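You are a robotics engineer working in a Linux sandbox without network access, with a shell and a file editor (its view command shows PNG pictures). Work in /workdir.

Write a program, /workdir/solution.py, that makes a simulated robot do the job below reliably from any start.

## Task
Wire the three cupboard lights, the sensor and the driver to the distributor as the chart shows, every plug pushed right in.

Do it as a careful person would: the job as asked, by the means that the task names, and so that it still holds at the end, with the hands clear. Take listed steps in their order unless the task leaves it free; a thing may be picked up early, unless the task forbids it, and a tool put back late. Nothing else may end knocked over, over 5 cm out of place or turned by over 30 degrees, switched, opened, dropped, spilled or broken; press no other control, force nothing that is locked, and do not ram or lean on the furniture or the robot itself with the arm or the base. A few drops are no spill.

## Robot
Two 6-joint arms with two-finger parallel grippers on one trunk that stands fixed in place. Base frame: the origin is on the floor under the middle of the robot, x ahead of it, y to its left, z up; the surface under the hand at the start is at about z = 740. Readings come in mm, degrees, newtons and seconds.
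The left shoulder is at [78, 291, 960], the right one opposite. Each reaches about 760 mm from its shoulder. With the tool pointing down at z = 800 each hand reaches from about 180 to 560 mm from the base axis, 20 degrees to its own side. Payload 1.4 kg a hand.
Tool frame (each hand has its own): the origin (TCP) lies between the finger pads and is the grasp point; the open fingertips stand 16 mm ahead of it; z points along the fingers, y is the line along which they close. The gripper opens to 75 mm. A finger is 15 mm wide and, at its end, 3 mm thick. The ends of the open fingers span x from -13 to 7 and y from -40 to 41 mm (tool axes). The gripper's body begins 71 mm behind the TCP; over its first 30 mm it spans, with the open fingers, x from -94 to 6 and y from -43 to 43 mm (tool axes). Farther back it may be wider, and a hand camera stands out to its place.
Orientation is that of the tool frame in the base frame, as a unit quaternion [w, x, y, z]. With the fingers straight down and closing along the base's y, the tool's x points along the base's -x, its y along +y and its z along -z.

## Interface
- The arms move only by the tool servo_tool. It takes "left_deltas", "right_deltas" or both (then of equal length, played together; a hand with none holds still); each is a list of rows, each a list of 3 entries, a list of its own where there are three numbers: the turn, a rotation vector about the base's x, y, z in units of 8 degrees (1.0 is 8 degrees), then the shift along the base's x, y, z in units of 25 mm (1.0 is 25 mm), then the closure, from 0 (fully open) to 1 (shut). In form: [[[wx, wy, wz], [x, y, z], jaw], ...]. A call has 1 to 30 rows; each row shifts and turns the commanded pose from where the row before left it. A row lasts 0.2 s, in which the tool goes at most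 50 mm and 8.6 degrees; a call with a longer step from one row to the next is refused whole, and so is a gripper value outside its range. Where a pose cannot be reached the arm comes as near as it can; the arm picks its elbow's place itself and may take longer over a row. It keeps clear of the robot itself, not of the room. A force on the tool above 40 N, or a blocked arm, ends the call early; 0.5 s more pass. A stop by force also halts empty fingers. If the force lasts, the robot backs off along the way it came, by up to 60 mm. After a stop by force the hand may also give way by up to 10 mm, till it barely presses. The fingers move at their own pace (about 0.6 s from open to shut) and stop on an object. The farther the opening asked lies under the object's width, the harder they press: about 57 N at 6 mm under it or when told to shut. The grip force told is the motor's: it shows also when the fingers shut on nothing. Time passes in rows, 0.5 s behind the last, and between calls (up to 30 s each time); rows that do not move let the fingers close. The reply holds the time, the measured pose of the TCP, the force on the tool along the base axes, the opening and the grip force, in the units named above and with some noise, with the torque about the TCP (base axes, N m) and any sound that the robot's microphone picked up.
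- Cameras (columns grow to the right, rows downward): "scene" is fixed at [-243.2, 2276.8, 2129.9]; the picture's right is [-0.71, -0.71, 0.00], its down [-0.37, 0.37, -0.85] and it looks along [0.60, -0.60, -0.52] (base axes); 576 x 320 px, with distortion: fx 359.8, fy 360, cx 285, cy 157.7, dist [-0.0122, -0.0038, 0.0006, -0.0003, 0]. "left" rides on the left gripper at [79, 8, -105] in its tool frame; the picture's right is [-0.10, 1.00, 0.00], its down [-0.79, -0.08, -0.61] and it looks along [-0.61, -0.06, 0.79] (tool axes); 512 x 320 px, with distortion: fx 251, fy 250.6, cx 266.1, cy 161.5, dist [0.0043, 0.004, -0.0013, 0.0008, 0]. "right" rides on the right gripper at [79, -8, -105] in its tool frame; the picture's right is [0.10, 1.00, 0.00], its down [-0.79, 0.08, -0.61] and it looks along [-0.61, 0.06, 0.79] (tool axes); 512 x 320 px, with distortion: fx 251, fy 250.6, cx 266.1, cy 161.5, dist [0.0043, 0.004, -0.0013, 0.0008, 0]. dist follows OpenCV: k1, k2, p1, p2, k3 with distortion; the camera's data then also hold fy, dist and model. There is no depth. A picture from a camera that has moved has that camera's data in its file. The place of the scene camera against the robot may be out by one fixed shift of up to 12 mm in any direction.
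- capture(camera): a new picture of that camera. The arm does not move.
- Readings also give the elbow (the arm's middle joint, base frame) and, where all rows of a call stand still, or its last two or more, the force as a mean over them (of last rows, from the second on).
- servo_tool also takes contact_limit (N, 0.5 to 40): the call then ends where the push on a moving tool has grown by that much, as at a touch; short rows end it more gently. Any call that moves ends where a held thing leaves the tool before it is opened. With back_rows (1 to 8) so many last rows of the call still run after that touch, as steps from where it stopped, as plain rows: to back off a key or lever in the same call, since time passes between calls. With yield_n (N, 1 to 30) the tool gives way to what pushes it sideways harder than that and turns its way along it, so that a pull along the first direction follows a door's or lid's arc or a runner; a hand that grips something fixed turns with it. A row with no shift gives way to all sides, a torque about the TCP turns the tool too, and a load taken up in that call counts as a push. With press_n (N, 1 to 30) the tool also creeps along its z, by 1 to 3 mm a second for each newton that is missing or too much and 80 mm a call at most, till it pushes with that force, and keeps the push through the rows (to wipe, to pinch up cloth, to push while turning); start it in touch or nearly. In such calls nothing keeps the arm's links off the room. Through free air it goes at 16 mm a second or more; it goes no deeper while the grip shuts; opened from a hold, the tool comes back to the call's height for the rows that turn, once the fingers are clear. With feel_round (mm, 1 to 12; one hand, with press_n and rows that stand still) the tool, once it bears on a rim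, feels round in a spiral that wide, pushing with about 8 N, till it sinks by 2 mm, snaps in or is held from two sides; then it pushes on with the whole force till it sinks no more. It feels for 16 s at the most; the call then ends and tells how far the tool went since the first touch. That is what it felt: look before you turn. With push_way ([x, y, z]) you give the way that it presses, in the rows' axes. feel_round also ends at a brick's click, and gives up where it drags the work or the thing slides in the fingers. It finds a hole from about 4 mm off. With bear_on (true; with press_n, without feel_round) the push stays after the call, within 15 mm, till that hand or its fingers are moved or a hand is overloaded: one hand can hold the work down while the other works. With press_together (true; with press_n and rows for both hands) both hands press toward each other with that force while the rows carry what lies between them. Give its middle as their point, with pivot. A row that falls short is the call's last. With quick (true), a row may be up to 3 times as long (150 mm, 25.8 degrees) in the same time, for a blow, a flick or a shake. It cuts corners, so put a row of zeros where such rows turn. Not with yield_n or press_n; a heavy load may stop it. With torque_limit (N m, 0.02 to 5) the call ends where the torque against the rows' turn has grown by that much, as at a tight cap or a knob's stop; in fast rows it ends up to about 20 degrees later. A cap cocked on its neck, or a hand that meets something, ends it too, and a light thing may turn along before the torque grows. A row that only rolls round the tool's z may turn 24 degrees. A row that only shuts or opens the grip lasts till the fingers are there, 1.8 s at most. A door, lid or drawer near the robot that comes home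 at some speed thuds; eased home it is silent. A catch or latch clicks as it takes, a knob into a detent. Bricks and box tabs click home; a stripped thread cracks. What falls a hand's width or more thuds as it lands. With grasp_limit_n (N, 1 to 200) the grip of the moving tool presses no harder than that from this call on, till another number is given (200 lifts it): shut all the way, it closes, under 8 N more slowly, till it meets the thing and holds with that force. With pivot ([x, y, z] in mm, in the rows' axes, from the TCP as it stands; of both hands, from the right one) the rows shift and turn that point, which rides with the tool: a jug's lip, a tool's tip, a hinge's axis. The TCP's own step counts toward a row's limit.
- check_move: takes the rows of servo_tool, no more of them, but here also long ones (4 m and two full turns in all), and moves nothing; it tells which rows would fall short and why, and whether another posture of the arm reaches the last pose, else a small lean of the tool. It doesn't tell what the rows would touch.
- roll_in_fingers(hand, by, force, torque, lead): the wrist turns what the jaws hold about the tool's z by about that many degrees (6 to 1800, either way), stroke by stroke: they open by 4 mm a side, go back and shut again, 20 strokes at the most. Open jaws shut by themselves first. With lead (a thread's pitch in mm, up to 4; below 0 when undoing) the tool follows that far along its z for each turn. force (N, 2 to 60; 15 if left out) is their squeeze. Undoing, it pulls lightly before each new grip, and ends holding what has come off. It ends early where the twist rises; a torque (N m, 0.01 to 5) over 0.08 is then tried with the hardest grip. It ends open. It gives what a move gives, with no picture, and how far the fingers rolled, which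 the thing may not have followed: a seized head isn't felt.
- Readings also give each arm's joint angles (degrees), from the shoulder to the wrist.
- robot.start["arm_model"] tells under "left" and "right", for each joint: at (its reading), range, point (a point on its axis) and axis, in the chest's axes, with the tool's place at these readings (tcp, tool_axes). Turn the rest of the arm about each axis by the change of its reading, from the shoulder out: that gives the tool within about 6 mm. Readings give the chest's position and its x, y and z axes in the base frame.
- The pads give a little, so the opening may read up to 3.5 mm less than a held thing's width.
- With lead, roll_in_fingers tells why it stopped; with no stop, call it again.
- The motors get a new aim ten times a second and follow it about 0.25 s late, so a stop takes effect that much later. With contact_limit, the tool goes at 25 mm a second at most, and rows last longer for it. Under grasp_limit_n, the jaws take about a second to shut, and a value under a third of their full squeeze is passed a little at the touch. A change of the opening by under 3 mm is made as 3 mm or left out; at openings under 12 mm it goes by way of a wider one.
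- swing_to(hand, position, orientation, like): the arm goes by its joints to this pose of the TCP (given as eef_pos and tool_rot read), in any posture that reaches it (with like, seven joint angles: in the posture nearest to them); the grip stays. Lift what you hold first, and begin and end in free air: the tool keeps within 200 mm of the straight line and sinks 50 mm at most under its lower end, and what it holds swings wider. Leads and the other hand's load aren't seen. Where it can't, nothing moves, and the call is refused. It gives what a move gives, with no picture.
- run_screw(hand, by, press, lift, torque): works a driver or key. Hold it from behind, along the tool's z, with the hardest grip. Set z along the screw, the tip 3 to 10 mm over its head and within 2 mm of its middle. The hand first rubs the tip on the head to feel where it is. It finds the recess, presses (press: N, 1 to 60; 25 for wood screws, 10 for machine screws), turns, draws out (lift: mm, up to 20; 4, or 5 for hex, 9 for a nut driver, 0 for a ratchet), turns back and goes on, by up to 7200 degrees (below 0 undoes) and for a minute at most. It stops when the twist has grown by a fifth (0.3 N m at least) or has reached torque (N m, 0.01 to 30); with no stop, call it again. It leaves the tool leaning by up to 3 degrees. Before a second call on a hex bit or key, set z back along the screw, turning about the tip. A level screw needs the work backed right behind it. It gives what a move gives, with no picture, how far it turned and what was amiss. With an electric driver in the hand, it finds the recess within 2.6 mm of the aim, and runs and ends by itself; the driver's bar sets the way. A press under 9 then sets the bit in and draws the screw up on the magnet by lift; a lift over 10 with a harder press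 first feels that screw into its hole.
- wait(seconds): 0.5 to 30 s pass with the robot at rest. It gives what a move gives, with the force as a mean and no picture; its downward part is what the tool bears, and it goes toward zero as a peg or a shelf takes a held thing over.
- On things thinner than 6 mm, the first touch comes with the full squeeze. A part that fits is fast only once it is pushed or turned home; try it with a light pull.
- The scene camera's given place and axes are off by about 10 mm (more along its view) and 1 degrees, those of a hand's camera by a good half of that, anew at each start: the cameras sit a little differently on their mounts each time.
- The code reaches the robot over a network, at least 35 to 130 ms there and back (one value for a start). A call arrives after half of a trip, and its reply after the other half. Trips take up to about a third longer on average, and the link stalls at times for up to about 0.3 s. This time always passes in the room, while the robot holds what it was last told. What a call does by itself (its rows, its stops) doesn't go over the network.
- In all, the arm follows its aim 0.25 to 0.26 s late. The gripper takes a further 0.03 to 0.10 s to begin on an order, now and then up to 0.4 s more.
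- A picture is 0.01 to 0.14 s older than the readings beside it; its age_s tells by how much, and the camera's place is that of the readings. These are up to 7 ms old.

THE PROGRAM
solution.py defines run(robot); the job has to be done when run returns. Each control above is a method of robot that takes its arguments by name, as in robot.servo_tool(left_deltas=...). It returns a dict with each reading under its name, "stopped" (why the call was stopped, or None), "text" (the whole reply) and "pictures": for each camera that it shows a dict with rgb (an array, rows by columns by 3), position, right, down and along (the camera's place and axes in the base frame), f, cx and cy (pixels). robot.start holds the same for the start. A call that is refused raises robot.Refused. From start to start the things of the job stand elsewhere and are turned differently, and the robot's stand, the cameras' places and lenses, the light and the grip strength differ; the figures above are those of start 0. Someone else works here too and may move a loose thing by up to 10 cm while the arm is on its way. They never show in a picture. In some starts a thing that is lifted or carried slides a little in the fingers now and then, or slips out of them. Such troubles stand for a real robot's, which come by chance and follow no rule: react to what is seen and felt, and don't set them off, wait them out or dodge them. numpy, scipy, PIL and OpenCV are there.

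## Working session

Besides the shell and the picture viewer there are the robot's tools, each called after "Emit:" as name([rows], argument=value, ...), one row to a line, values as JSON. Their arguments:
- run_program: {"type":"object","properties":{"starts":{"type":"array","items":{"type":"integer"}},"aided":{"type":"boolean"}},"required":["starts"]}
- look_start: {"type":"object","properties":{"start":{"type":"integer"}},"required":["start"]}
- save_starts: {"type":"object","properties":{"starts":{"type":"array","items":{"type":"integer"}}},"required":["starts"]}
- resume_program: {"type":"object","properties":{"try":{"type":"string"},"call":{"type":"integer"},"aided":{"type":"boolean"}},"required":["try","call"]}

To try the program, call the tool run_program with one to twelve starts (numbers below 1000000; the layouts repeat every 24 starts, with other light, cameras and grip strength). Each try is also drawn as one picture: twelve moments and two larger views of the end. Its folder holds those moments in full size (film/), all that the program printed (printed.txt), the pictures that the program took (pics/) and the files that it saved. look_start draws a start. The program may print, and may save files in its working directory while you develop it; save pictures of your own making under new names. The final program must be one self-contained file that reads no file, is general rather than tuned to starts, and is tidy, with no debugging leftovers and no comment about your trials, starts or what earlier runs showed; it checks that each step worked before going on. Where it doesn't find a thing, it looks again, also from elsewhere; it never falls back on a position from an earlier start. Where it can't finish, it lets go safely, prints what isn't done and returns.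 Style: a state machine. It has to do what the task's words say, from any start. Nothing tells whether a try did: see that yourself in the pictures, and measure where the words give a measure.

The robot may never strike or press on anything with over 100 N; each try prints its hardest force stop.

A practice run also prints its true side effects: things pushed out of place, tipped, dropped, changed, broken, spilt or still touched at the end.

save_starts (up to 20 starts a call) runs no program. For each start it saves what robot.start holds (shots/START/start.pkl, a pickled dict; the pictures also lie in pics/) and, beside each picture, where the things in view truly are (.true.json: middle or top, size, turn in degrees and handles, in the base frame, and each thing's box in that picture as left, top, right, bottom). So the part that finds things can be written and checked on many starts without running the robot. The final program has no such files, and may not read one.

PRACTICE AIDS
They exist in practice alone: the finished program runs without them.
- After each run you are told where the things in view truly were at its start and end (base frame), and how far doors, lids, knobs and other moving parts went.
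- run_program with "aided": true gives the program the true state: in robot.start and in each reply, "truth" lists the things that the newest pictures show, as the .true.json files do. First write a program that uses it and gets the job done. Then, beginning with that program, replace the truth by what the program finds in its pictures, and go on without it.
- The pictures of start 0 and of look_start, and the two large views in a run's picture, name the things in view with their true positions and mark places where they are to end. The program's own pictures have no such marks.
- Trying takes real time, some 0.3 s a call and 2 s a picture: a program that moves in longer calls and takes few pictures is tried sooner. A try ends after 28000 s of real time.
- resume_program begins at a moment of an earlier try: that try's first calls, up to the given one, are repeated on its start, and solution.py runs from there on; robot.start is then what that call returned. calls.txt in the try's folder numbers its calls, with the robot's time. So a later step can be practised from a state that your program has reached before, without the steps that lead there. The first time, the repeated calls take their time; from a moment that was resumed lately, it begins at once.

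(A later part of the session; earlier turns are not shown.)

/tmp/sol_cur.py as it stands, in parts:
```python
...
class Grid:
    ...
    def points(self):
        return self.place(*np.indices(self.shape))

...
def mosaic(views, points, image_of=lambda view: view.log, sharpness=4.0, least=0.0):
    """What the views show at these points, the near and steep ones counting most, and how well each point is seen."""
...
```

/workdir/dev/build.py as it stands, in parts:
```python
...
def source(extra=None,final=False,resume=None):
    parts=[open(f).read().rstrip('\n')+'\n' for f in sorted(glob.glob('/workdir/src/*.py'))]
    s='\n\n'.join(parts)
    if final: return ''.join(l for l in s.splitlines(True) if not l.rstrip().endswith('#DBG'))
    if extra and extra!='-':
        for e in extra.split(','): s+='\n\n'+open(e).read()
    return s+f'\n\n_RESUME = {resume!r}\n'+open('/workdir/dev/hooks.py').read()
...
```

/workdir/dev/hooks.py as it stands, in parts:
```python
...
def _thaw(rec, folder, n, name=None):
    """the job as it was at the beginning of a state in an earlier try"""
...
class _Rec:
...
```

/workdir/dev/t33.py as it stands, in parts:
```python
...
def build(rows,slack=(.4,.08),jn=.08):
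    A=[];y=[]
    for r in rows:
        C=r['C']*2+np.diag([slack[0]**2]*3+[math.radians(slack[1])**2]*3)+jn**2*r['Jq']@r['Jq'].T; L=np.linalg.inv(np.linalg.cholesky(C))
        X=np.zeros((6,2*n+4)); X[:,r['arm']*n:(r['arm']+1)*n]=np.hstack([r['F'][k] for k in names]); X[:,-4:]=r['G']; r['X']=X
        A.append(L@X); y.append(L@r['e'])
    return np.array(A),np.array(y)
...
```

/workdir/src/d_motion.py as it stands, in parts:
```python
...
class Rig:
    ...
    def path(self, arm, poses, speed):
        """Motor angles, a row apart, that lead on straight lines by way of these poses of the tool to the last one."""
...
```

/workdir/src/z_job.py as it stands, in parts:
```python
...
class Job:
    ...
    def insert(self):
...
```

```bash
cd /workdir; cat > dev/t51.py <<'E'
"""t51.py colour RUN:N ... : paint mosaics of the scan in the snapshot at N"""
import sys,types; sys.path.insert(0,'/workdir/dev'); import build,cv2,numpy as np
m=types.ModuleType('sol'); exec(compile(build.source(),'cur','exec'),m.__dict__); out=[]
for a in sys.argv[2:]:
    r,n=a.split(':'); d='/workdir/runs/'+r; n=int(n); rec=m._Rec(None,(d,n)); job,name=m._thaw(rec,d,n,'CHOOSE')
    grid,gaps=job.table.gaps(sys.argv[1]); rgb=m.mosaic(job.table.views,grid.points(),lambda v:v.rgb.astype('f4'))[0]
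    sl=np.s_[:220,150:600] if sys.argv[1]=='black' else np.s_[:220,480:930]
    out.append(np.hstack([255*(rgb[sl].clip(0)/255)**.7,np.dstack([255*(1-gaps[sl])]*3)]))
out=np.vstack(out).astype('u1'); cv2.imwrite('/workdir/view/a.png',cv2.resize(out,None,fx=1.3,fy=1.3)[:,:,::-1])
E
python3 dev/t51.py black 030_start146:533 030_start146:745 030_start148:580 025_start113:$(grep "== CHOOSE" runs/025_start113/log.txt | tail -1 | sed 's/\[\([0-9]*\).*/\1/')
```

```text
(no output)
```

View /workdir/view/a.png

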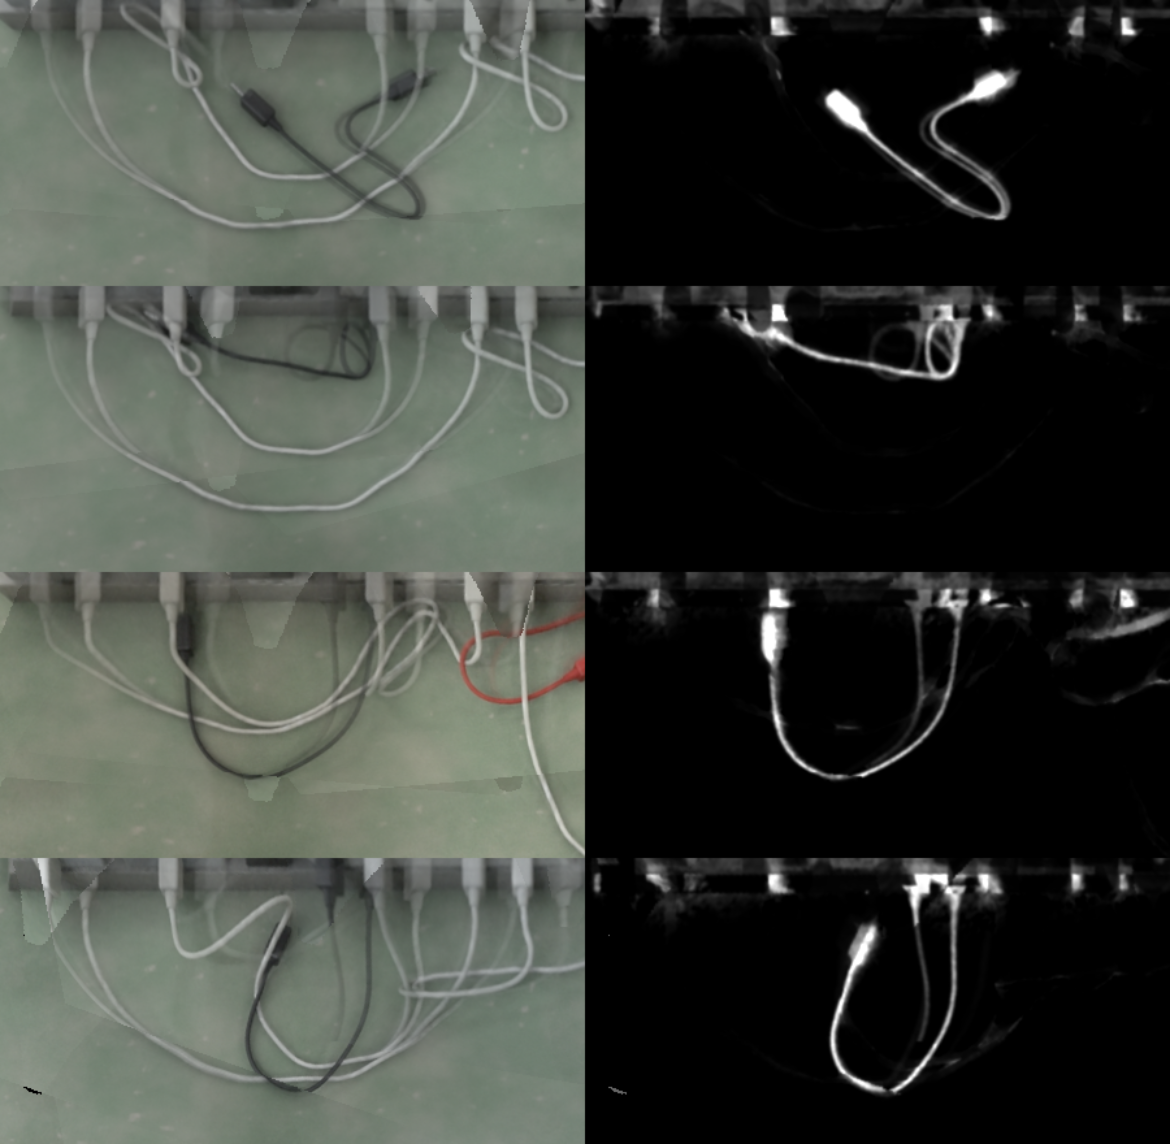

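```bash
cd /workdir && wc -l src/*.py && cat src/h_plans.py
```

```text
   213 src/a_geometry.py
   167 src/b_arm.py
   194 src/c_calibration.py
   194 src/d_motion.py
   145 src/e_board.py
    73 src/f_chart.py
   290 src/g_leads.py
   265 src/h_plans.py
    62 src/i_outlines.py
   132 src/j_wiring.py
   505 src/z_job.py
  2240 total
# ----------------------------------------------------------------------------------------------------------------
# Plans: how to take a plug, and where to lay it down first if no hand can bring it to its socket as it lies
# ----------------------------------------------------------------------------------------------------------------

OPEN_GAP = 22.0
STOWED, LAID = -45.0, -68.0  # how far ahead a plug may be put down
ARCH = -140.0  # the cable of a seated plug hangs over the table up to here
# Where the fingertips may take a plug: how far along it, how high over the table, how wide open, at what cost.
Hold = collections.namedtuple("Hold", "along height gap cost")
BODY_HOLDS = (Hold(-3.0, 3.0, OPEN_GAP, 0.0), Hold(-7.0, 4.8, OPEN_GAP, 0.6), Hold(2.0, 4.8, OPEN_GAP, 0.8))
END_TO_END = Hold(0.0, 4.9, 36.0, 4.5)  # pinches the corners of a plug that lies along the plate
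DRAW, TUG = 32.0, 70.0  # how far such a plug is drawn away, and how far a cable is to bring out its plug
TUG_HOLDS = tuple(Hold(-HALF_LENGTH - TAIL - length, 0.7, 20.0, 4.5 + length / 100.0) for length in (18, 36, 60, 90, 126))
CAMERA_BOX = np.array(list(itertools.product((63.0, 95.0), (-26.0, 26.0), (-121.0, -89.0))))


@functools.lru_cache(maxsize=None)
def hand_points(gap):
    """Points all over the fingers, the gripper's body and the camera, in the tool frame."""
    return np.array([a + part * (b - a) for piece in finger_slices(gap) + [CAMERA_BOX]
                     for a, b in itertools.combinations(piece, 2) for part in (0.0, 0.15, 0.35, 0.65, 1.0)])


def seat(board, colour, left, height=SOCKET_HEIGHT, out=0.0, lean=(0.0, 0.0)):
    """A plug with its pin in line with a socket, so far out of it, and leaning by a pitch and a roll."""
    axes = frame(board.heading, *lean)
    return Plug(colour, board.place(PIN[colour] - out, left, height) - (HALF_LENGTH + PIN[colour]) * axes[:, 0], axes)


class Grip:
    """A way to hold a plug: the pose of an arm's tool in the plug's frame."""

    def __init__(self, arm, tcp, tool, hold):
        self.arm, self.tcp, self.tool, self.hold = arm, tcp, tool, hold

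    @classmethod
    def astride(cls, arm, tool, hold, side=0.0):
        """The grip with the fingertips on both sides of a lying plug."""
        tips = np.array([(x, y * hold.gap, FINGERTIP[2]) for x in (FINGER[0][1], FINGER_BACK) for y in (-0.5, 0.5)]) @ tool.T
        return cls(arm, vec(hold.along, side, hold.height - HALF_WIDTH) - vec(tips.mean(0)[:2], tips[:, 2].min()), tool, hold)

    def closed(self, tcp, tool, plug):
        """The grip that comes of shutting the fingers in this pose, which centre and straighten the plug."""
        ahead = plug.axes[:, 0] @ tool * [1, 0, 1]
        ahead, side = ahead / norm(ahead), vec(0, np.sign(self.tool[1, 1]), 0)
        axes = np.array([ahead, side, np.cross(ahead, side)])
        return Grip(self.arm, axes @ ((tcp - plug.centre) @ tool * [1, 0, 1]), axes, self.hold)

    def tipped(self, pitch, shift):
        """The same grip on a plug that sits with its nose raised by pitch and its middle moved by shift."""
        spin = frame(0.0, pitch)
        return Grip(self.arm, (self.tcp - shift) @ spin, spin.T @ self.tool, self.hold)

    def likeness(self, other):
        """How much of this grip's failure is to be feared for another: from 0 to 1."""
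        same_spot = (self.hold.gap == other.hold.gap) * math.exp(-abs(self.hold.along - other.hold.along) / 8.0)
        same_pose = self.arm is other.arm and np.trace(self.tool.T @ other.tool) > 2.8
        return 0.7 * same_spot + 0.3 * same_pose

    def is_holding(self):
        """Whether the fingers stand as far apart as a plug is thick across its faces or its edges."""
        return 10.5 < self.arm.gap < 13.6 or 15.8 < self.arm.gap < 17.8

    def check(self):
        if not self.is_holding():
            raise Trouble("the plug has slipped out")

    def pose(self, plug):
        return plug.place(*self.tcp), plug.axes @ self.tool

    def point(self, along):
        """A point on the plug's axis in the tool frame."""
        return (vec(along, 0, 0) - self.tcp) @ self.tool

    def below(self, plug):
        """The plug in the hand as it would lie on the table straight below."""
        tcp, tool = self.arm.true_pose()
        return Plug(plug.colour, vec((tcp + tool @ self.point(0.0))[:2], TABLE + HALF_WIDTH),
                    frame(heading_of(tool @ self.tool[0])), plug.fit, plug.surety)


class Plan:
    """Take a plug with a grip, then lay it down as goal shows or, with no goal, plug it in with this lean."""

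    def __init__(self, cost, grip, lean=(0.0, 0.0), goal=None):
        self.cost, self.grip, self.lean, self.goal = cost, grip, lean, goal

    def __bool__(self):
        return bool(self.cost < math.inf)


def cheapest(plans):
    return min(plans, key=lambda plan: plan.cost, default=Plan(math.inf, None))


def distance(points, plug, below=0.0, cable=0.0):
    """How near these points come to a plug with so much of its cable, or to the space that reaches so far below."""
    along, left, up = ((points - plug.centre) @ plug.axes).T
    radius = np.interp(-along - HALF_LENGTH, (2.0, 3.0, TAIL), (HALF_WIDTH, 4.0, 3.0))
    return np.maximum.reduce([along - HALF_LENGTH - 2.0, -along - HALF_LENGTH - TAIL - cable, np.abs(left) - radius,
                              up - radius, -up - radius - below]).min()


class Planner:
    """Finds plans for one end's plug among the other plugs, loose and seated. It shuns the grips that have failed."""

    def __init__(self, arms, board, step, plug, loose, seated):
        self.arms, self.board, self.plug, self.loose, self.seated = arms, board, plug, loose, seated
        self.end, self.socket, self.side = step.end, step.socket, math.copysign(1.0, step.socket - step.other_socket)
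        self.handicap = self.cover(plug) + 3.5 * (not step.end.in_sight)

    def cover(self, plug):
        """A cost for a lying plug that is under a seated one, or under the cable just behind that."""
        return sum(np.interp(distance(plug.place(*BODY.T * [[1.0], [0.0], [0.0]]), other, 35.0, 20.0), (8.0, 14.0), (6.0, 0.0))
                   for other in self.seated)

    def risk(self, grip):
        failures = sum(failure.likeness(grip) for failure in self.end.failures)
        return grip.hold.cost + 3.5 * failures + self.handicap * (grip.hold not in TUG_HOLDS)

    def turn_needed(self, plug):
        """By how much a plug has to turn to face the board, the way round that leaves no loop in its cable."""
        overshoot = 110.0 if self.end.handled < 4 else 180.0
        return -self.side * ((self.side * (plug.heading - self.board.heading) + overshoot) % 360.0 - overshoot)

    def entries(self):
        return {hold: list(self.ways_in(hold)) for hold in BODY_HOLDS}

    def strain(self, grip, plug):
        """A cost for holding a plug in this pose; infinite where the arm or the room does not allow it."""
        tcp, tool = grip.pose(plug)
        local = hand_points(round(grip.hold.gap))
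        points = tcp + local @ tool.T
        margin = 0.04 * (FINGERTIP[2] - local[:, 2])
        loose, seated = [[other for other in plugs if norm(other.centre - tcp) < 150.0] for plugs in (self.loose, self.seated)]
        if (self.board.clearance(points) < margin).any() or any(distance(points, other, 35.0, 3.0) < 1.5 for other in seated):
            return math.inf
        crowding = sum(np.interp(distance(points, other), (0.0, 2.0, 5.0), (15.0, 2.5, 0.0)) for other in loose)
        crowding += sum(2.5 * (distance(points, other, 35.0, 20.0) < 1.0) for other in seated)
        return grip.arm.strain(tcp, tool) + crowding

    def way_in(self, grip, pitch=0.0):
        """The best roll with which a grip can push the plug, pitched by so much, into its socket."""
        best = cheapest([])
        for roll in (0, -12, 12, -24, 24):
            if best.cost > 1.2 + abs(roll) / 20.0:
                ends = [seat(self.board, self.plug.colour, self.socket, out=out, lean=(pitch, roll)) for out in (0.0, 35.0)]
                best = cheapest([best, Plan(max(self.strain(grip, end) for end in ends) + abs(roll) / 10.0, grip, (pitch, roll))])
        return best

    def ways_in(self, hold):
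        """The grips in which an arm can take the plug to its socket."""
        for arm, tilt in itertools.product(self.arms, (26, 18, 34, 10)):
            plan = self.way_in(Grip.astride(arm, tool_axes(0.0, tilt), hold))
            if plan:
                yield Plan(plan.cost + abs(tilt - 27.0) / 20.0, plan.grip, plan.lean)

    def direct(self):
        """The best plan that takes the plug straight to the socket."""
        return cheapest(Plan(way.cost + self.risk(way.grip) + self.strain(way.grip, self.plug), way.grip, way.lean)
                        for hold in BODY_HOLDS for way in self.entries[hold] if abs(self.turn_needed(self.plug)) <= 180.0)

    def onward(self, goal):
        """What it will cost to take the plug to the socket once it lies in this pose."""
        ways = self.entries[BODY_HOLDS[0]] if abs(self.turn_needed(goal)) <= 180.0 else []
        return min((way.cost + self.strain(way.grip, goal) for way in ways), default=math.inf)

    def grips(self):
        """The grips that can lift the plug, whichever way round, as plans without a goal."""
        for hold, arm, spin in itertools.product(BODY_HOLDS, self.arms, (0, 180)):
            for tilt, roll in itertools.product((10, -10, 30, 42), (0, -14, 14)):
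                grip = Grip.astride(arm, tool_axes(spin, tilt, roll), hold)
                yield Plan(self.risk(grip) + abs(tilt - 10) / 30.0 + abs(roll) / 10.0 + self.strain(grip, self.plug), grip)

    def drawings(self):
        """For a plug that lies by the plate: the plans that pinch it end to end and draw it off sideways."""
        if on_table(self.board.local(self.plug.centre), 25.0):
            return
        for arm, way, tilt in itertools.product(self.arms, (-1.0, 1.0), (40, 30, 48)):
            grip = Grip.astride(arm, tool_axes(90.0 * way, tilt), END_TO_END, -2.0 * way)
            goal = Plug(self.plug.colour, self.plug.place(0.0, -DRAW * way), self.plug.axes)
            if on_table(self.board.local(goal.centre), 22.0):
                strain = max(self.strain(grip, self.plug), arm.strain(*grip.pose(goal)))
                yield Plan(self.risk(grip) + abs(tilt - 40) / 20.0 + strain, grip, goal=goal)

    def tugs(self, scan, other, taut):
        """The plans that take the cable, as traced from this plug or from the lead's other one, and pull the plug out."""
        board, plug, whole = self.board, self.plug, CABLE[self.plug.colour]
        holds = {-hold.along - HALF_LENGTH - TAIL: hold for hold in TUG_HOLDS}
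        spots = list(scan.cable(plug, holds)) if self.end.in_sight else []
        if other and (plug.colour != WHITE or not spots):
            spots += [(whole - rest, *spot) for rest, *spot in scan.cable(other, [whole - length for length in holds])]
        stage = board.place(-100.0, self.socket, plug.centre[2])
        for length, point, heading in spots:
            spot = Plug(plug.colour, vec(point[:2], plug.centre[2]), frame(heading))
            pulls = []
            for pull in (TUG * level(angle) for angle in range(0, 360, 30)):
                way = spot.centre + pull - plug.centre
                gain = norm(way) - norm(spot.centre - plug.centre)
                slack = whole - length - norm(point + pull - other.place(-HALF_LENGTH - TAIL)) if taut else math.inf
                if on_table(board.local(point + pull), 25.0) and slack > 30.0 and gain > 25.0:
                    goal = Plug(plug.colour, plug.centre + gain * way / norm(way), plug.axes)
                    pulls.append((norm(goal.centre - stage) / 150.0 + (TUG - gain) / 100.0 + self.cover(goal), pull))
            if not pulls:
                continue
            cost, pull = min(pulls, key=lambda each: each[0])
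            cost += 8.0 * scan.clutter(spot.place(*np.meshgrid(np.arange(-15.0, 16.0, 3.0), (-13, -10, -7, 7, 10, 13))))
            for arm, spin, tilt in itertools.product(self.arms, (0, 180), (10, -10, 30)):
                tcp, tool = Grip.astride(arm, tool_axes(spin, tilt), holds[length]._replace(along=0.0)).pose(spot)
                grip = Grip(arm, (tcp - plug.centre) @ plug.axes, plug.axes.T @ tool, holds[length])
                goal = Plug(plug.colour, plug.centre + pull, plug.axes)
                yield Plan(self.risk(grip) + cost + max(self.strain(grip, plug), arm.strain(*grip.pose(goal))), grip, goal=goal)

    def places(self, scan, anchor, taut, arches, stow):
        """Poses to lay the plug down in, each with a cost for the cable's bend, its pull and what lies there.

        The arches are the sockets of other leads. To stow the plug is to lay it close before its own socket.
        """
        board, plug = self.board, self.plug
        footprint = np.meshgrid(np.arange(-24.0, 30.0, 3.0), np.arange(-18.0, 19.0, 3.0))
        needed = self.turn_needed(plug)
        for angle in [0.0, *np.copysign(np.arange(20.0, abs(needed) + 10.0 if abs(needed) <= 180.0 else 120.0, 15.0), needed)]:
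            chord = 110.0 * np.sinc(angle / 360.0)
            natural = plug.centre - 110.0 * level(plug.heading) + chord * level(plug.heading + angle / 2)
            middle = board.place(STOWED - 1.0, self.socket, plug.centre[2]) if stow else natural
            bend = abs(needed - angle) / 40.0 if stow else abs(angle) / 60.0
            for shift in itertools.product(np.arange(-7, 8) * (10.0 if stow else 20.0), repeat=2):
                goal = Plug(plug.colour, middle + board.axes @ vec(shift, 0.0), frame(plug.heading + angle))
                local = board.local(goal.centre)
                stretch = -math.inf if anchor is None else norm(goal.place(-HALF_LENGTH - TAIL - 25.0) - anchor) + 25.0
                stretch -= CABLE[plug.colour]
                if local[0] < (STOWED if stow else LAID) and on_table(local, 40.0) and not (taut and stretch > -25.0):
                    covered = (local[0] > ARCH) * sum(max(60.0 - abs(local[1] - left), 0.0) for left in arches) / 8.0
                    yield (norm(shift) / 35.0 + bend + covered + max(stretch, 0.0) / 60.0
                           + 40.0 * scan.clutter(goal.place(*footprint))
                           + 5.0 * any(norm(other.centre - goal.centre) < 40.0 for other in self.loose)), goal

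    def detour(self, plans, places):
        """A plan that lays the plug where it can go on to its socket, or else on the way to such a place."""
        plans = sorted(filter(None, plans), key=lambda plan: plan.cost)
        plans = [plan for arm, way in itertools.product(self.arms, (-1, 1)) for plan in
                 [each for each in plans if each.grip.arm is arm and way * each.grip.tool[1, 1] > 0][:3]]
        closed = [plan.grip.closed(*plan.grip.pose(self.plug), self.plug) for plan in plans]

        def carry(cost, goal):
            return cheapest(Plan(cost + plan.cost + self.strain(grip, goal), plan.grip, goal=goal)
                            for plan, grip in zip(plans, closed))

        best, least = cheapest([]), cheapest(plans).cost
        places = sorted(places, key=lambda place: place[0])
        for cost, goal in places:
            if cost + least >= best.cost - 1.0:
                break
            plan = carry(cost, goal)
            if plan.cost < best.cost:
                spring = math.copysign(5.0 + abs(wrap(goal.heading - self.plug.heading)) / 6.0, -self.turn_needed(goal))
                plan.cost += max(self.onward(Plug(goal.colour, goal.centre, frame(goal.heading + angle))) for angle in (0.0, spring))
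                best = cheapest([best, plan])
        if best:
            return best
        stage = self.board.place(-110.0, self.socket)
        places = [(0.3 * cost + norm(goal.centre - stage) / 40.0 + abs(self.turn_needed(goal)) / 20.0, goal)
                  for cost, goal in places if norm(goal.centre - self.plug.centre) > 30.0]
        return next(filter(None, (carry(*place) for place in sorted(places, key=lambda place: place[0]))), best)
```

```bash
cd /workdir && cat src/g_leads.py
```

```text
# ----------------------------------------------------------------------------------------------------------------
# Plugs and leads on the table. A plug's frame: the middle of its body, x along the pin
# ----------------------------------------------------------------------------------------------------------------

COLOURS = WHITE, BLACK, RED = ("white", "black", "red")
HALF_LENGTH, HALF_WIDTH, TAIL, CABLE_RADIUS = 13.0, 6.5, 10.0, 1.75
PIN = {WHITE: 10.0, BLACK: 15.0, RED: 10.0}
CABLE = {WHITE: 430.0, BLACK: 265.0, RED: 245.0}  # from tail to tail, or to the driver
WORST_MISFIT = 70.0
GREEN = np.float32([-0.2, 1.0, -0.8])
TABLE_FRONT, TABLE_RIGHT, TABLE_LEFT = -248.0, -440.0, 505.0
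BODY = np.array(list(itertools.product((-HALF_LENGTH, HALF_LENGTH), *[(-HALF_WIDTH, HALF_WIDTH)] * 2)))


class Plug:
    """A plug and how it lies; fit tells how clearly it was seen, and surety how clearly which end has the pin."""

    def __init__(self, colour, centre, axes, fit=0.0, surety=0.0):
        self.colour, self.centre, self.axes, self.fit, self.surety = colour, vec(centre), axes, fit, surety

    def reversed(self):
        return Plug(self.colour, self.centre, self.axes * [-1, -1, 1], self.fit, -self.surety)

    @property
    def heading(self):
        return heading_of(self.axes[:, 0])

    def place(self, along, left=0.0, up=0.0):
        return self.centre + np.stack(np.broadcast_arrays(along, left, up), -1) @ self.axes.T

    def __repr__(self):  #DBG
        return f"<{self.colour} {self.centre.round(1)} h{self.heading:.0f} f{self.fit:.2f} s{self.surety:.2f}>"  #DBG


def on_table(local, margin=0.0):
    """Whether these places, in the board's frame, lie on the free part of the table."""
    ahead, left = local[..., 0], local[..., 1]
    plate = (ahead > PLATE[0] - margin) & (left > PLATE[1] - margin) & (left < PLATE[2] + margin)
    return ((ahead > TABLE_FRONT + margin) & (ahead < BACK_WALL - margin) & (left > TABLE_RIGHT + margin)
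            & (left < TABLE_LEFT - margin) & ~plate)


def relief_of(view, board):
    """Each pixel's colour against that of the table around it, and for each paint how far the pixel is to be trusted."""
    colour = np.log(blur(view.rgb.astype(np.float32), 0.6) + 3.0)
    small = cv2.resize(colour, None, fx=0.25, fy=0.25, interpolation=cv2.INTER_AREA)
    pixels = 4.0 * np.indices(small.shape[:2])[::-1].reshape(2, -1).T + 1.5

    def free(height, margin):
        places = view.on_plane(pixels, UP * (TABLE + height))
        inside = on_table(board.local(places), margin) & ((places - view.eye) @ view.axes[:, 2] > 0)
        return inside.reshape(small.shape[:2]).astype(np.float32)

    table = free(0.0, 3.0) * shrink(view.open_mask(), 4)[2::4, 2::4]
    if table.sum() < 30:
        return np.zeros_like(colour), 0.0
    ground = np.broadcast_to(np.median(small[table > 0], 0), small.shape)
    for spread, sigma in ((0.3, 8.0), (0.16, 4.0), (0.12, 3.0)):
        weight = table * np.exp(-((small - ground) ** 2).mean(2) / spread ** 2 - (((small - ground) @ GREEN) / 0.1) ** 2)
        ground = (blur(small * weight[..., None], sigma) + 0.02 * ground) / (blur(weight, sigma) + 0.02)[..., None]
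    low, high = free(0.0, 0.0), free(2 * HALF_WIDTH + 1.0, 0.0)
    ground, trust = [cv2.resize(image, view.rgb.shape[1::-1], interpolation=cv2.INTER_LINEAR)
                     for image in (ground, np.dstack([np.maximum(low, high), low, np.maximum(low, high)]))]
    return colour - ground, trust


def greyness(relief):
    """1 for what lacks the table's green. A shadow is as green as the table, which tells it from a black plug."""
    return np.clip(-blur(relief @ GREEN, 0.6) / 0.17, -0.2, 1.1)


def paints(view, board):
    """How white, black and red each pixel is against the table around it, in three channels of about 0 to 1."""
    relief, trust = relief_of(view, board)
    light, red = relief.mean(2), np.clip((relief[..., 0] - relief[..., 1:].mean(2) - 0.3) / 0.7, 0.0, 1.0)
    grey = greyness(relief) * np.clip(1.0 - 3.0 * red, 0.0, 1.0)
    dark = np.clip((-light - 0.1) / 0.3, 0.0, 1.0)
    white = (1.0 - dark) * (0.4 * grey + 0.6 * np.clip(light / 0.45, -0.2, 1.1) * (red < 0.2))
    black = 0.75 * grey * dark + 0.3 * np.clip((-light - 0.3) / 0.6, 0.0, 1.0) * (red < 0.2)
    return bridged(np.float32(np.dstack([white, black, red]) * (0.4 + 0.6 * trust)))


def bridged(paint):
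    """The paints with each of them carried on under the cables of other colours that lie across it."""
    own = np.maximum(paint, 0.0)
    cover = np.clip(cv2.dilate(own.sum(2, keepdims=True) - own, disc(1)) / 0.5, 0.0, 1.0)
    return paint + cover * (cv2.morphologyEx(paint, cv2.MORPH_CLOSE, disc(6)) - paint)


def before_plate(view, board, paint):
    """The paints with what lies before the plate's grey front judged against that front, where it faces the camera."""
    if board.local(view.eye)[0] > PLATE[0] - 10.0:
        return paint
    light = blur(view.log.mean(2), 0.6)
    front = Grid(board.place(PLATE[0], PLATE[2], PLATE_TOP), -UP, -board.axes[:, 1], (20, int(PLATE[2] - PLATE[1])))
    shades, seen = view.sample(front.points(), light)
    ground = np.ma.median(np.ma.array(shades, mask=~seen), 1, keepdims=True).filled(0.0)
    for spread in (0.3, 0.2, 0.15):
        weight = seen * np.exp(-((shades - ground) / spread) ** 2)
        total, weight = ndimage.gaussian_filter1d([shades * weight, weight], 20.0)
        ground = np.float32((total + 0.02 * ground) / (weight + 0.02))
    places = view.on_plane(np.indices(light.shape)[::-1].reshape(2, -1).T, front.origin, board.axes[:, 0])
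    rows, columns = [each.reshape(light.shape) for each in front.cell(places)]
    light -= lookup(ground, columns, rows)
    own = np.dstack([np.clip(light / 0.5, 0.0, 1.0), np.clip((-light - 0.08) / 0.35, 0.0, 1.0) * (paint[..., 2] < 0.2), paint[..., 2]])
    rays = ((places - view.eye) @ board.axes[:, :2]).reshape(light.shape + (2,))
    share = np.clip(np.minimum(rows, PLATE_TOP - TABLE + 1.0 - rows), 0.0, 1.0) * (columns > 0) * (columns < front.shape[1])
    share *= np.clip((rays[..., 0] / norm(rays, 2) - 0.5) / 0.25, 0.0, 1.0)
    return np.float32(paint + share[..., None] * (own - paint))


def plug_fit(view, image, centres, axes, margin):
    """How well plugs in these poses fit one channel of a view's paints, and what share of each one is in view."""
    eye = np.einsum("nij,ni->nj", axes, view.eye - centres)

    def shade(points):
        values, seen = view.sample(centres[:, None] + np.einsum("nij,pj->npi", axes, points), image)
        return values, seen.astype(np.float32)

    def step(points, normal):
        (inner, seen), (outer, seen_too) = shade(points - margin * normal), shade(points + margin * normal)
        return ((inner - outer) * seen * seen_too).sum(1) / np.maximum((seen * seen_too).sum(1), 0.5 * len(points))

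    top, seen = shade(np.array([(x, y, HALF_WIDTH) for x in np.linspace(-10, 10, 5) for y in (-4, 0, 4)]))
    top = np.minimum(top, 1.0)
    mean = (top * seen).sum(1) / np.maximum(seen.sum(1), 1.0)
    fit = solid = 0.4 * mean + 0.6 * np.sort(np.where(seen > 0, top, mean[:, None]), 1)[:, :7].mean(1)
    for axis, sign in itertools.product((0, 1), (-1, 1)):
        normal, half = sign * np.eye(3)[axis], BODY[-1, axis]
        spots = np.linspace(-11, 11, 7) if axis else (-5.0, -3.5, 3.5, 5.0)
        edge = half * normal + np.outer(spots, np.eye(3)[1 - axis])
        shown = np.clip((eye @ normal - half) / np.maximum(eye[:, 2], 1.0) * HALF_WIDTH / margin, 0.0, 1.0)
        upper, lower = step(edge + HALF_WIDTH * UP, normal), step(edge - (HALF_WIDTH - 1.0) * UP, normal)
        fit = fit + (0.4 if axis else 0.3) * (np.maximum(upper, -0.1) + shown * np.maximum(lower, 0.0))
    return fit * np.clip(0.4 + 1.1 * solid, 0.4, 1.0), seen.mean(1)


def tail_fit(view, image, plug):
    """How clearly a view shows a tail with a cable behind this plug: from about -1 (none) to 1."""
    eye = (view.eye - plug.centre) @ plug.axes

    def shade(along, left, up):
        values, seen = view.sample(plug.place(along, left, up), image)
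        hidden = along + (eye[0] - along) * (HALF_WIDTH - up) / (eye[2] - up) > -HALF_LENGTH - 1.5
        return (np.clip(values / 0.8, 0.0, 1.0) - 0.5) * (seen & ~(hidden & (eye[0] > along)))

    flanks = shade(np.array([-15.5, -18.0, -20.5]), np.array([[-2.3], [2.3]]), 1.0).mean()
    swing, bend, run = np.meshgrid(np.arange(-24, 25, 6), np.arange(-2.4, 2.5, 0.4), np.arange(2, 40, 4), indexing="ij")
    arcs = -HALF_LENGTH - TAIL - 4.0 * np.exp(1j * np.radians(swing + bend * run)).cumsum(2)
    cable = np.average(shade(arcs.real, arcs.imag, np.maximum(-0.2 * run, -4.5)), 2, 50.0 - run).max()
    return 0.8 * flanks + 1.2 * cable


class Scan:
    """What some views of the table show of the plugs and leads."""

    def __init__(self, views, board):
        self.views, self.board = views, board
        self.paints = {view: before_plate(view, board, paints(view, board)) for view in views}

    def picture(self, grid):
        """The paints on a raster, and how well each cell is seen."""
        return mosaic(self.views, grid.points(), self.paints.get)

    def litter(self):
        grid = self.board.plan(0.0, TABLE_LEFT, TABLE + 3.0, (130, 475), 2.0)
        return grid, np.clip(self.picture(grid)[0].max(2) - 0.25, 0.0, 1.0)

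    def clutter(self, points):
        """How much of any paint lies at these places of the table, as a mean."""
        grid, litter = self.litter
        return lookup(litter, *grid.cell(points)[::-1]).mean()

    def witnesses(self, colour, point):
        """The views that see a point best, each with its weight and its paint of a colour."""
        rated = [(view.sample(point)[1] * (view.eye[2] - TABLE) / norm(view.eye - point) ** 2, view) for view in self.views]
        return [(quality ** 2, view, np.ascontiguousarray(self.paints[view][..., COLOURS.index(colour)]))
                for quality, view in sorted(rated, key=lambda pair: -pair[0])[:3] if quality > 0]

    def fits(self, colour, centres, axes, margin):
        total, weights = np.zeros(len(centres)), 1e-30
        for weight, view, image in self.witnesses(colour, centres.mean(0)):
            fit, share = plug_fit(view, image, centres, axes, margin)
            weight *= share.mean() ** 4 + 1e-3
            total, weights = total + weight * fit, weights + weight
        return total / weights

    def tail(self, plug):
        """How clearly the views show a tail with a cable behind this plug, or 0 if none of them can tell."""
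        witnesses = self.witnesses(plug.colour, plug.place(-HALF_LENGTH))
        return (sum(weight * tail_fit(view, image, plug) for weight, view, image in witnesses)
                / (1e-30 + sum(weight for weight, _, _ in witnesses)))

    def orient(self, plug):
        """The plug, turned round if the cable is seen at its other end."""
        plug.surety = self.tail(plug) - self.tail(plug.reversed())
        return plug if plug.surety > 0 else plug.reversed()

    def search(self, plug, reach, step, turns, margin):
        """The best of the poses around that of a plug."""
        shifts = np.arange(-reach, reach + 0.01, step)
        centres = plug.place(*np.meshgrid(shifts, shifts)).reshape(-1, 3)
        axes = np.array([frame(plug.heading + angle) for angle in turns])
        centres, axes = np.repeat(centres, len(axes), 0), np.tile(axes, (len(centres), 1, 1))
        fits = self.fits(plug.colour, centres, axes, margin)
        return Plug(plug.colour, centres[fits.argmax()], axes[fits.argmax()], fits.max())

    def sharpen(self, plug):
        plug = self.search(plug, 3.0, 1.0, np.arange(-12, 13, 4), 1.6)
        return self.search(plug, 1.0, 0.5, np.arange(-3, 4, 1.5), 1.2)

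    def plugs(self, colour, around=None, reach=None):
        """All that may be plugs of a colour, the clearest first."""
        if around is None:
            grid = self.board.plan(60, TABLE_LEFT, TABLE + 11.0, (215, 630), 1.5)
        else:
            grid = Grid(vec(around[:2] + reach, TABLE + 11.0), (-1, 0, 0), (0, -1, 0), (int(reach / 0.75),) * 2, 1.5)
        picture, quality = self.picture(grid)
        inside = on_table(self.board.local(grid.points()), -4.0) & (quality > 0.2)
        solid = blur(cv2.morphologyEx(np.clip(picture[..., COLOURS.index(colour)], 0, 1) * inside, cv2.MORPH_OPEN, disc(2)), 4.0)
        peaks = np.argwhere((solid == cv2.dilate(solid, disc(5))) & (solid > 0.12))
        found = []
        for row, column in sorted(peaks, key=lambda peak: -solid[tuple(peak)])[:16]:
            plug = Plug(colour, vec(grid.place(row, column)[:2], TABLE + HALF_WIDTH), np.eye(3))
            found.append(self.sharpen(self.search(plug, 7.5, 2.5, np.arange(0, 180, 15), 2.4)))
        distinct = []
        for plug in sorted(found, key=lambda each: -each.fit):
            local = self.board.local(plug.centre)
            if on_table(local, 2.0 if local[0] < 15.0 else 30.0) and not any(overlap(plug, other) for other in distinct):
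                distinct.append(self.orient(plug))
        return distinct

    def gaps(self, colour):
        """A raster of the table, and how much each cell lacks of a colour's paint: from 0 to 1."""
        grid = self.board.plan(20.0, TABLE_LEFT, TABLE + 3.0, (290, 945))
        picture, quality = self.picture(grid)
        paint = blur(picture[..., COLOURS.index(colour)], 0.7)
        return grid, np.where(quality > 0.2, 1.0 - np.clip(paint / 0.7, 0.0, 1.0), 0.6).astype(np.float32)

    def cable(self, plug, lengths):
        """Where the cable is clearly seen at these lengths behind a plug, and its heading away from the plug there."""
        grid, gaps = self.gaps(plug.colour)
        for length in lengths:
            ends, ways, costs = trace(gaps, *tail_cell(grid, plug), length)
            end, way = ends[costs.argmin()], ways[costs.argmin()]
            note("   cable", length, self.board.local(grid.place(end.real, end.imag))[:2].round(), costs.min().round(1), lookup(gaps, end.imag, end.real).round(2))  #DBG
            if costs.min() < 6.0 + length / 12.0 and lookup(gaps, end.imag, end.real) < 0.4:
                yield length, grid.place(end.real, end.imag), heading_of(way.real * grid.down + way.imag * grid.right)

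    def misfits(self, plugs):
        """For each two of these white plugs, how badly a white cable of the right length fits between their tails."""
        grid, gaps = self.gaps(WHITE)
        tails, ways = np.transpose([tail_cell(grid, plug) for plug in plugs])
        costs = np.empty((len(plugs), len(plugs)))
        for k, (tail, way) in enumerate(zip(tails, ways)):
            ends, courses, cost = trace(gaps, tail, way, CABLE[WHITE])
            miss = (ends[:, None] - tails) / ways
            costs[k] = (cost[:, None] + (miss.real / 3.0) ** 2 + (miss.imag / 2.0) ** 2
                        + (np.angle(-courses[:, None] / ways, deg=True) / 15.0) ** 2).min(0)
        return np.minimum(0.5 * (costs + costs.T), WORST_MISFIT)


def tail_cell(grid, plug):
    """Where on a raster the cable leaves a plug, and in which direction, as complex numbers."""
    start, further = [complex(*grid.cell(plug.place(-HALF_LENGTH - TAIL - behind))) for behind in (0.0, 1.0)]
    return start, further - start


def trace(gaps, start, way, length):
    """The ends, last directions and costs of the smooth lines of that length that keep best off the gaps.

    Places and directions are complex numbers: row + i * column.
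    """
    count, bends = round(length / 6.0), np.array([-24.0, -12.0, -4.0, 0.0, 4.0, 12.0, 24.0])
    ends, ways, costs = np.array([start]), np.array([way]), np.zeros(1)
    for _ in range(count):
        ways = ways[:, None] * np.exp(1j * np.radians(bends))
        middles, ends = [(ends[:, None] + ways * part * length / count).ravel() for part in (0.5, 1.0)]
        costs = (costs[:, None] + (bends / 22.0) ** 2).ravel() + sum(lookup(gaps, p.imag, p.real) for p in (middles, ends))
        ways, order = ways.ravel(), costs.argsort()
        cells = np.round(ends.real / 2.0) + 1e3 * np.round(ends.imag / 3.0) + 1e6 * np.round(np.angle(ways, deg=True) / 10.0)
        keep = order[np.sort(np.unique(cells[order], return_index=True)[1])[:1500]]
        ends, ways, costs = ends[keep], ways[keep], costs[keep]
    return ends, ways, costs


def overlap(plug, other):
    axis, other_axis = [each.place(np.linspace(-11, 11, 6)) for each in (plug, other)]
    return norm(axis[:, None, :2] - other_axis[:, :2], 2).min() < 8.0
```

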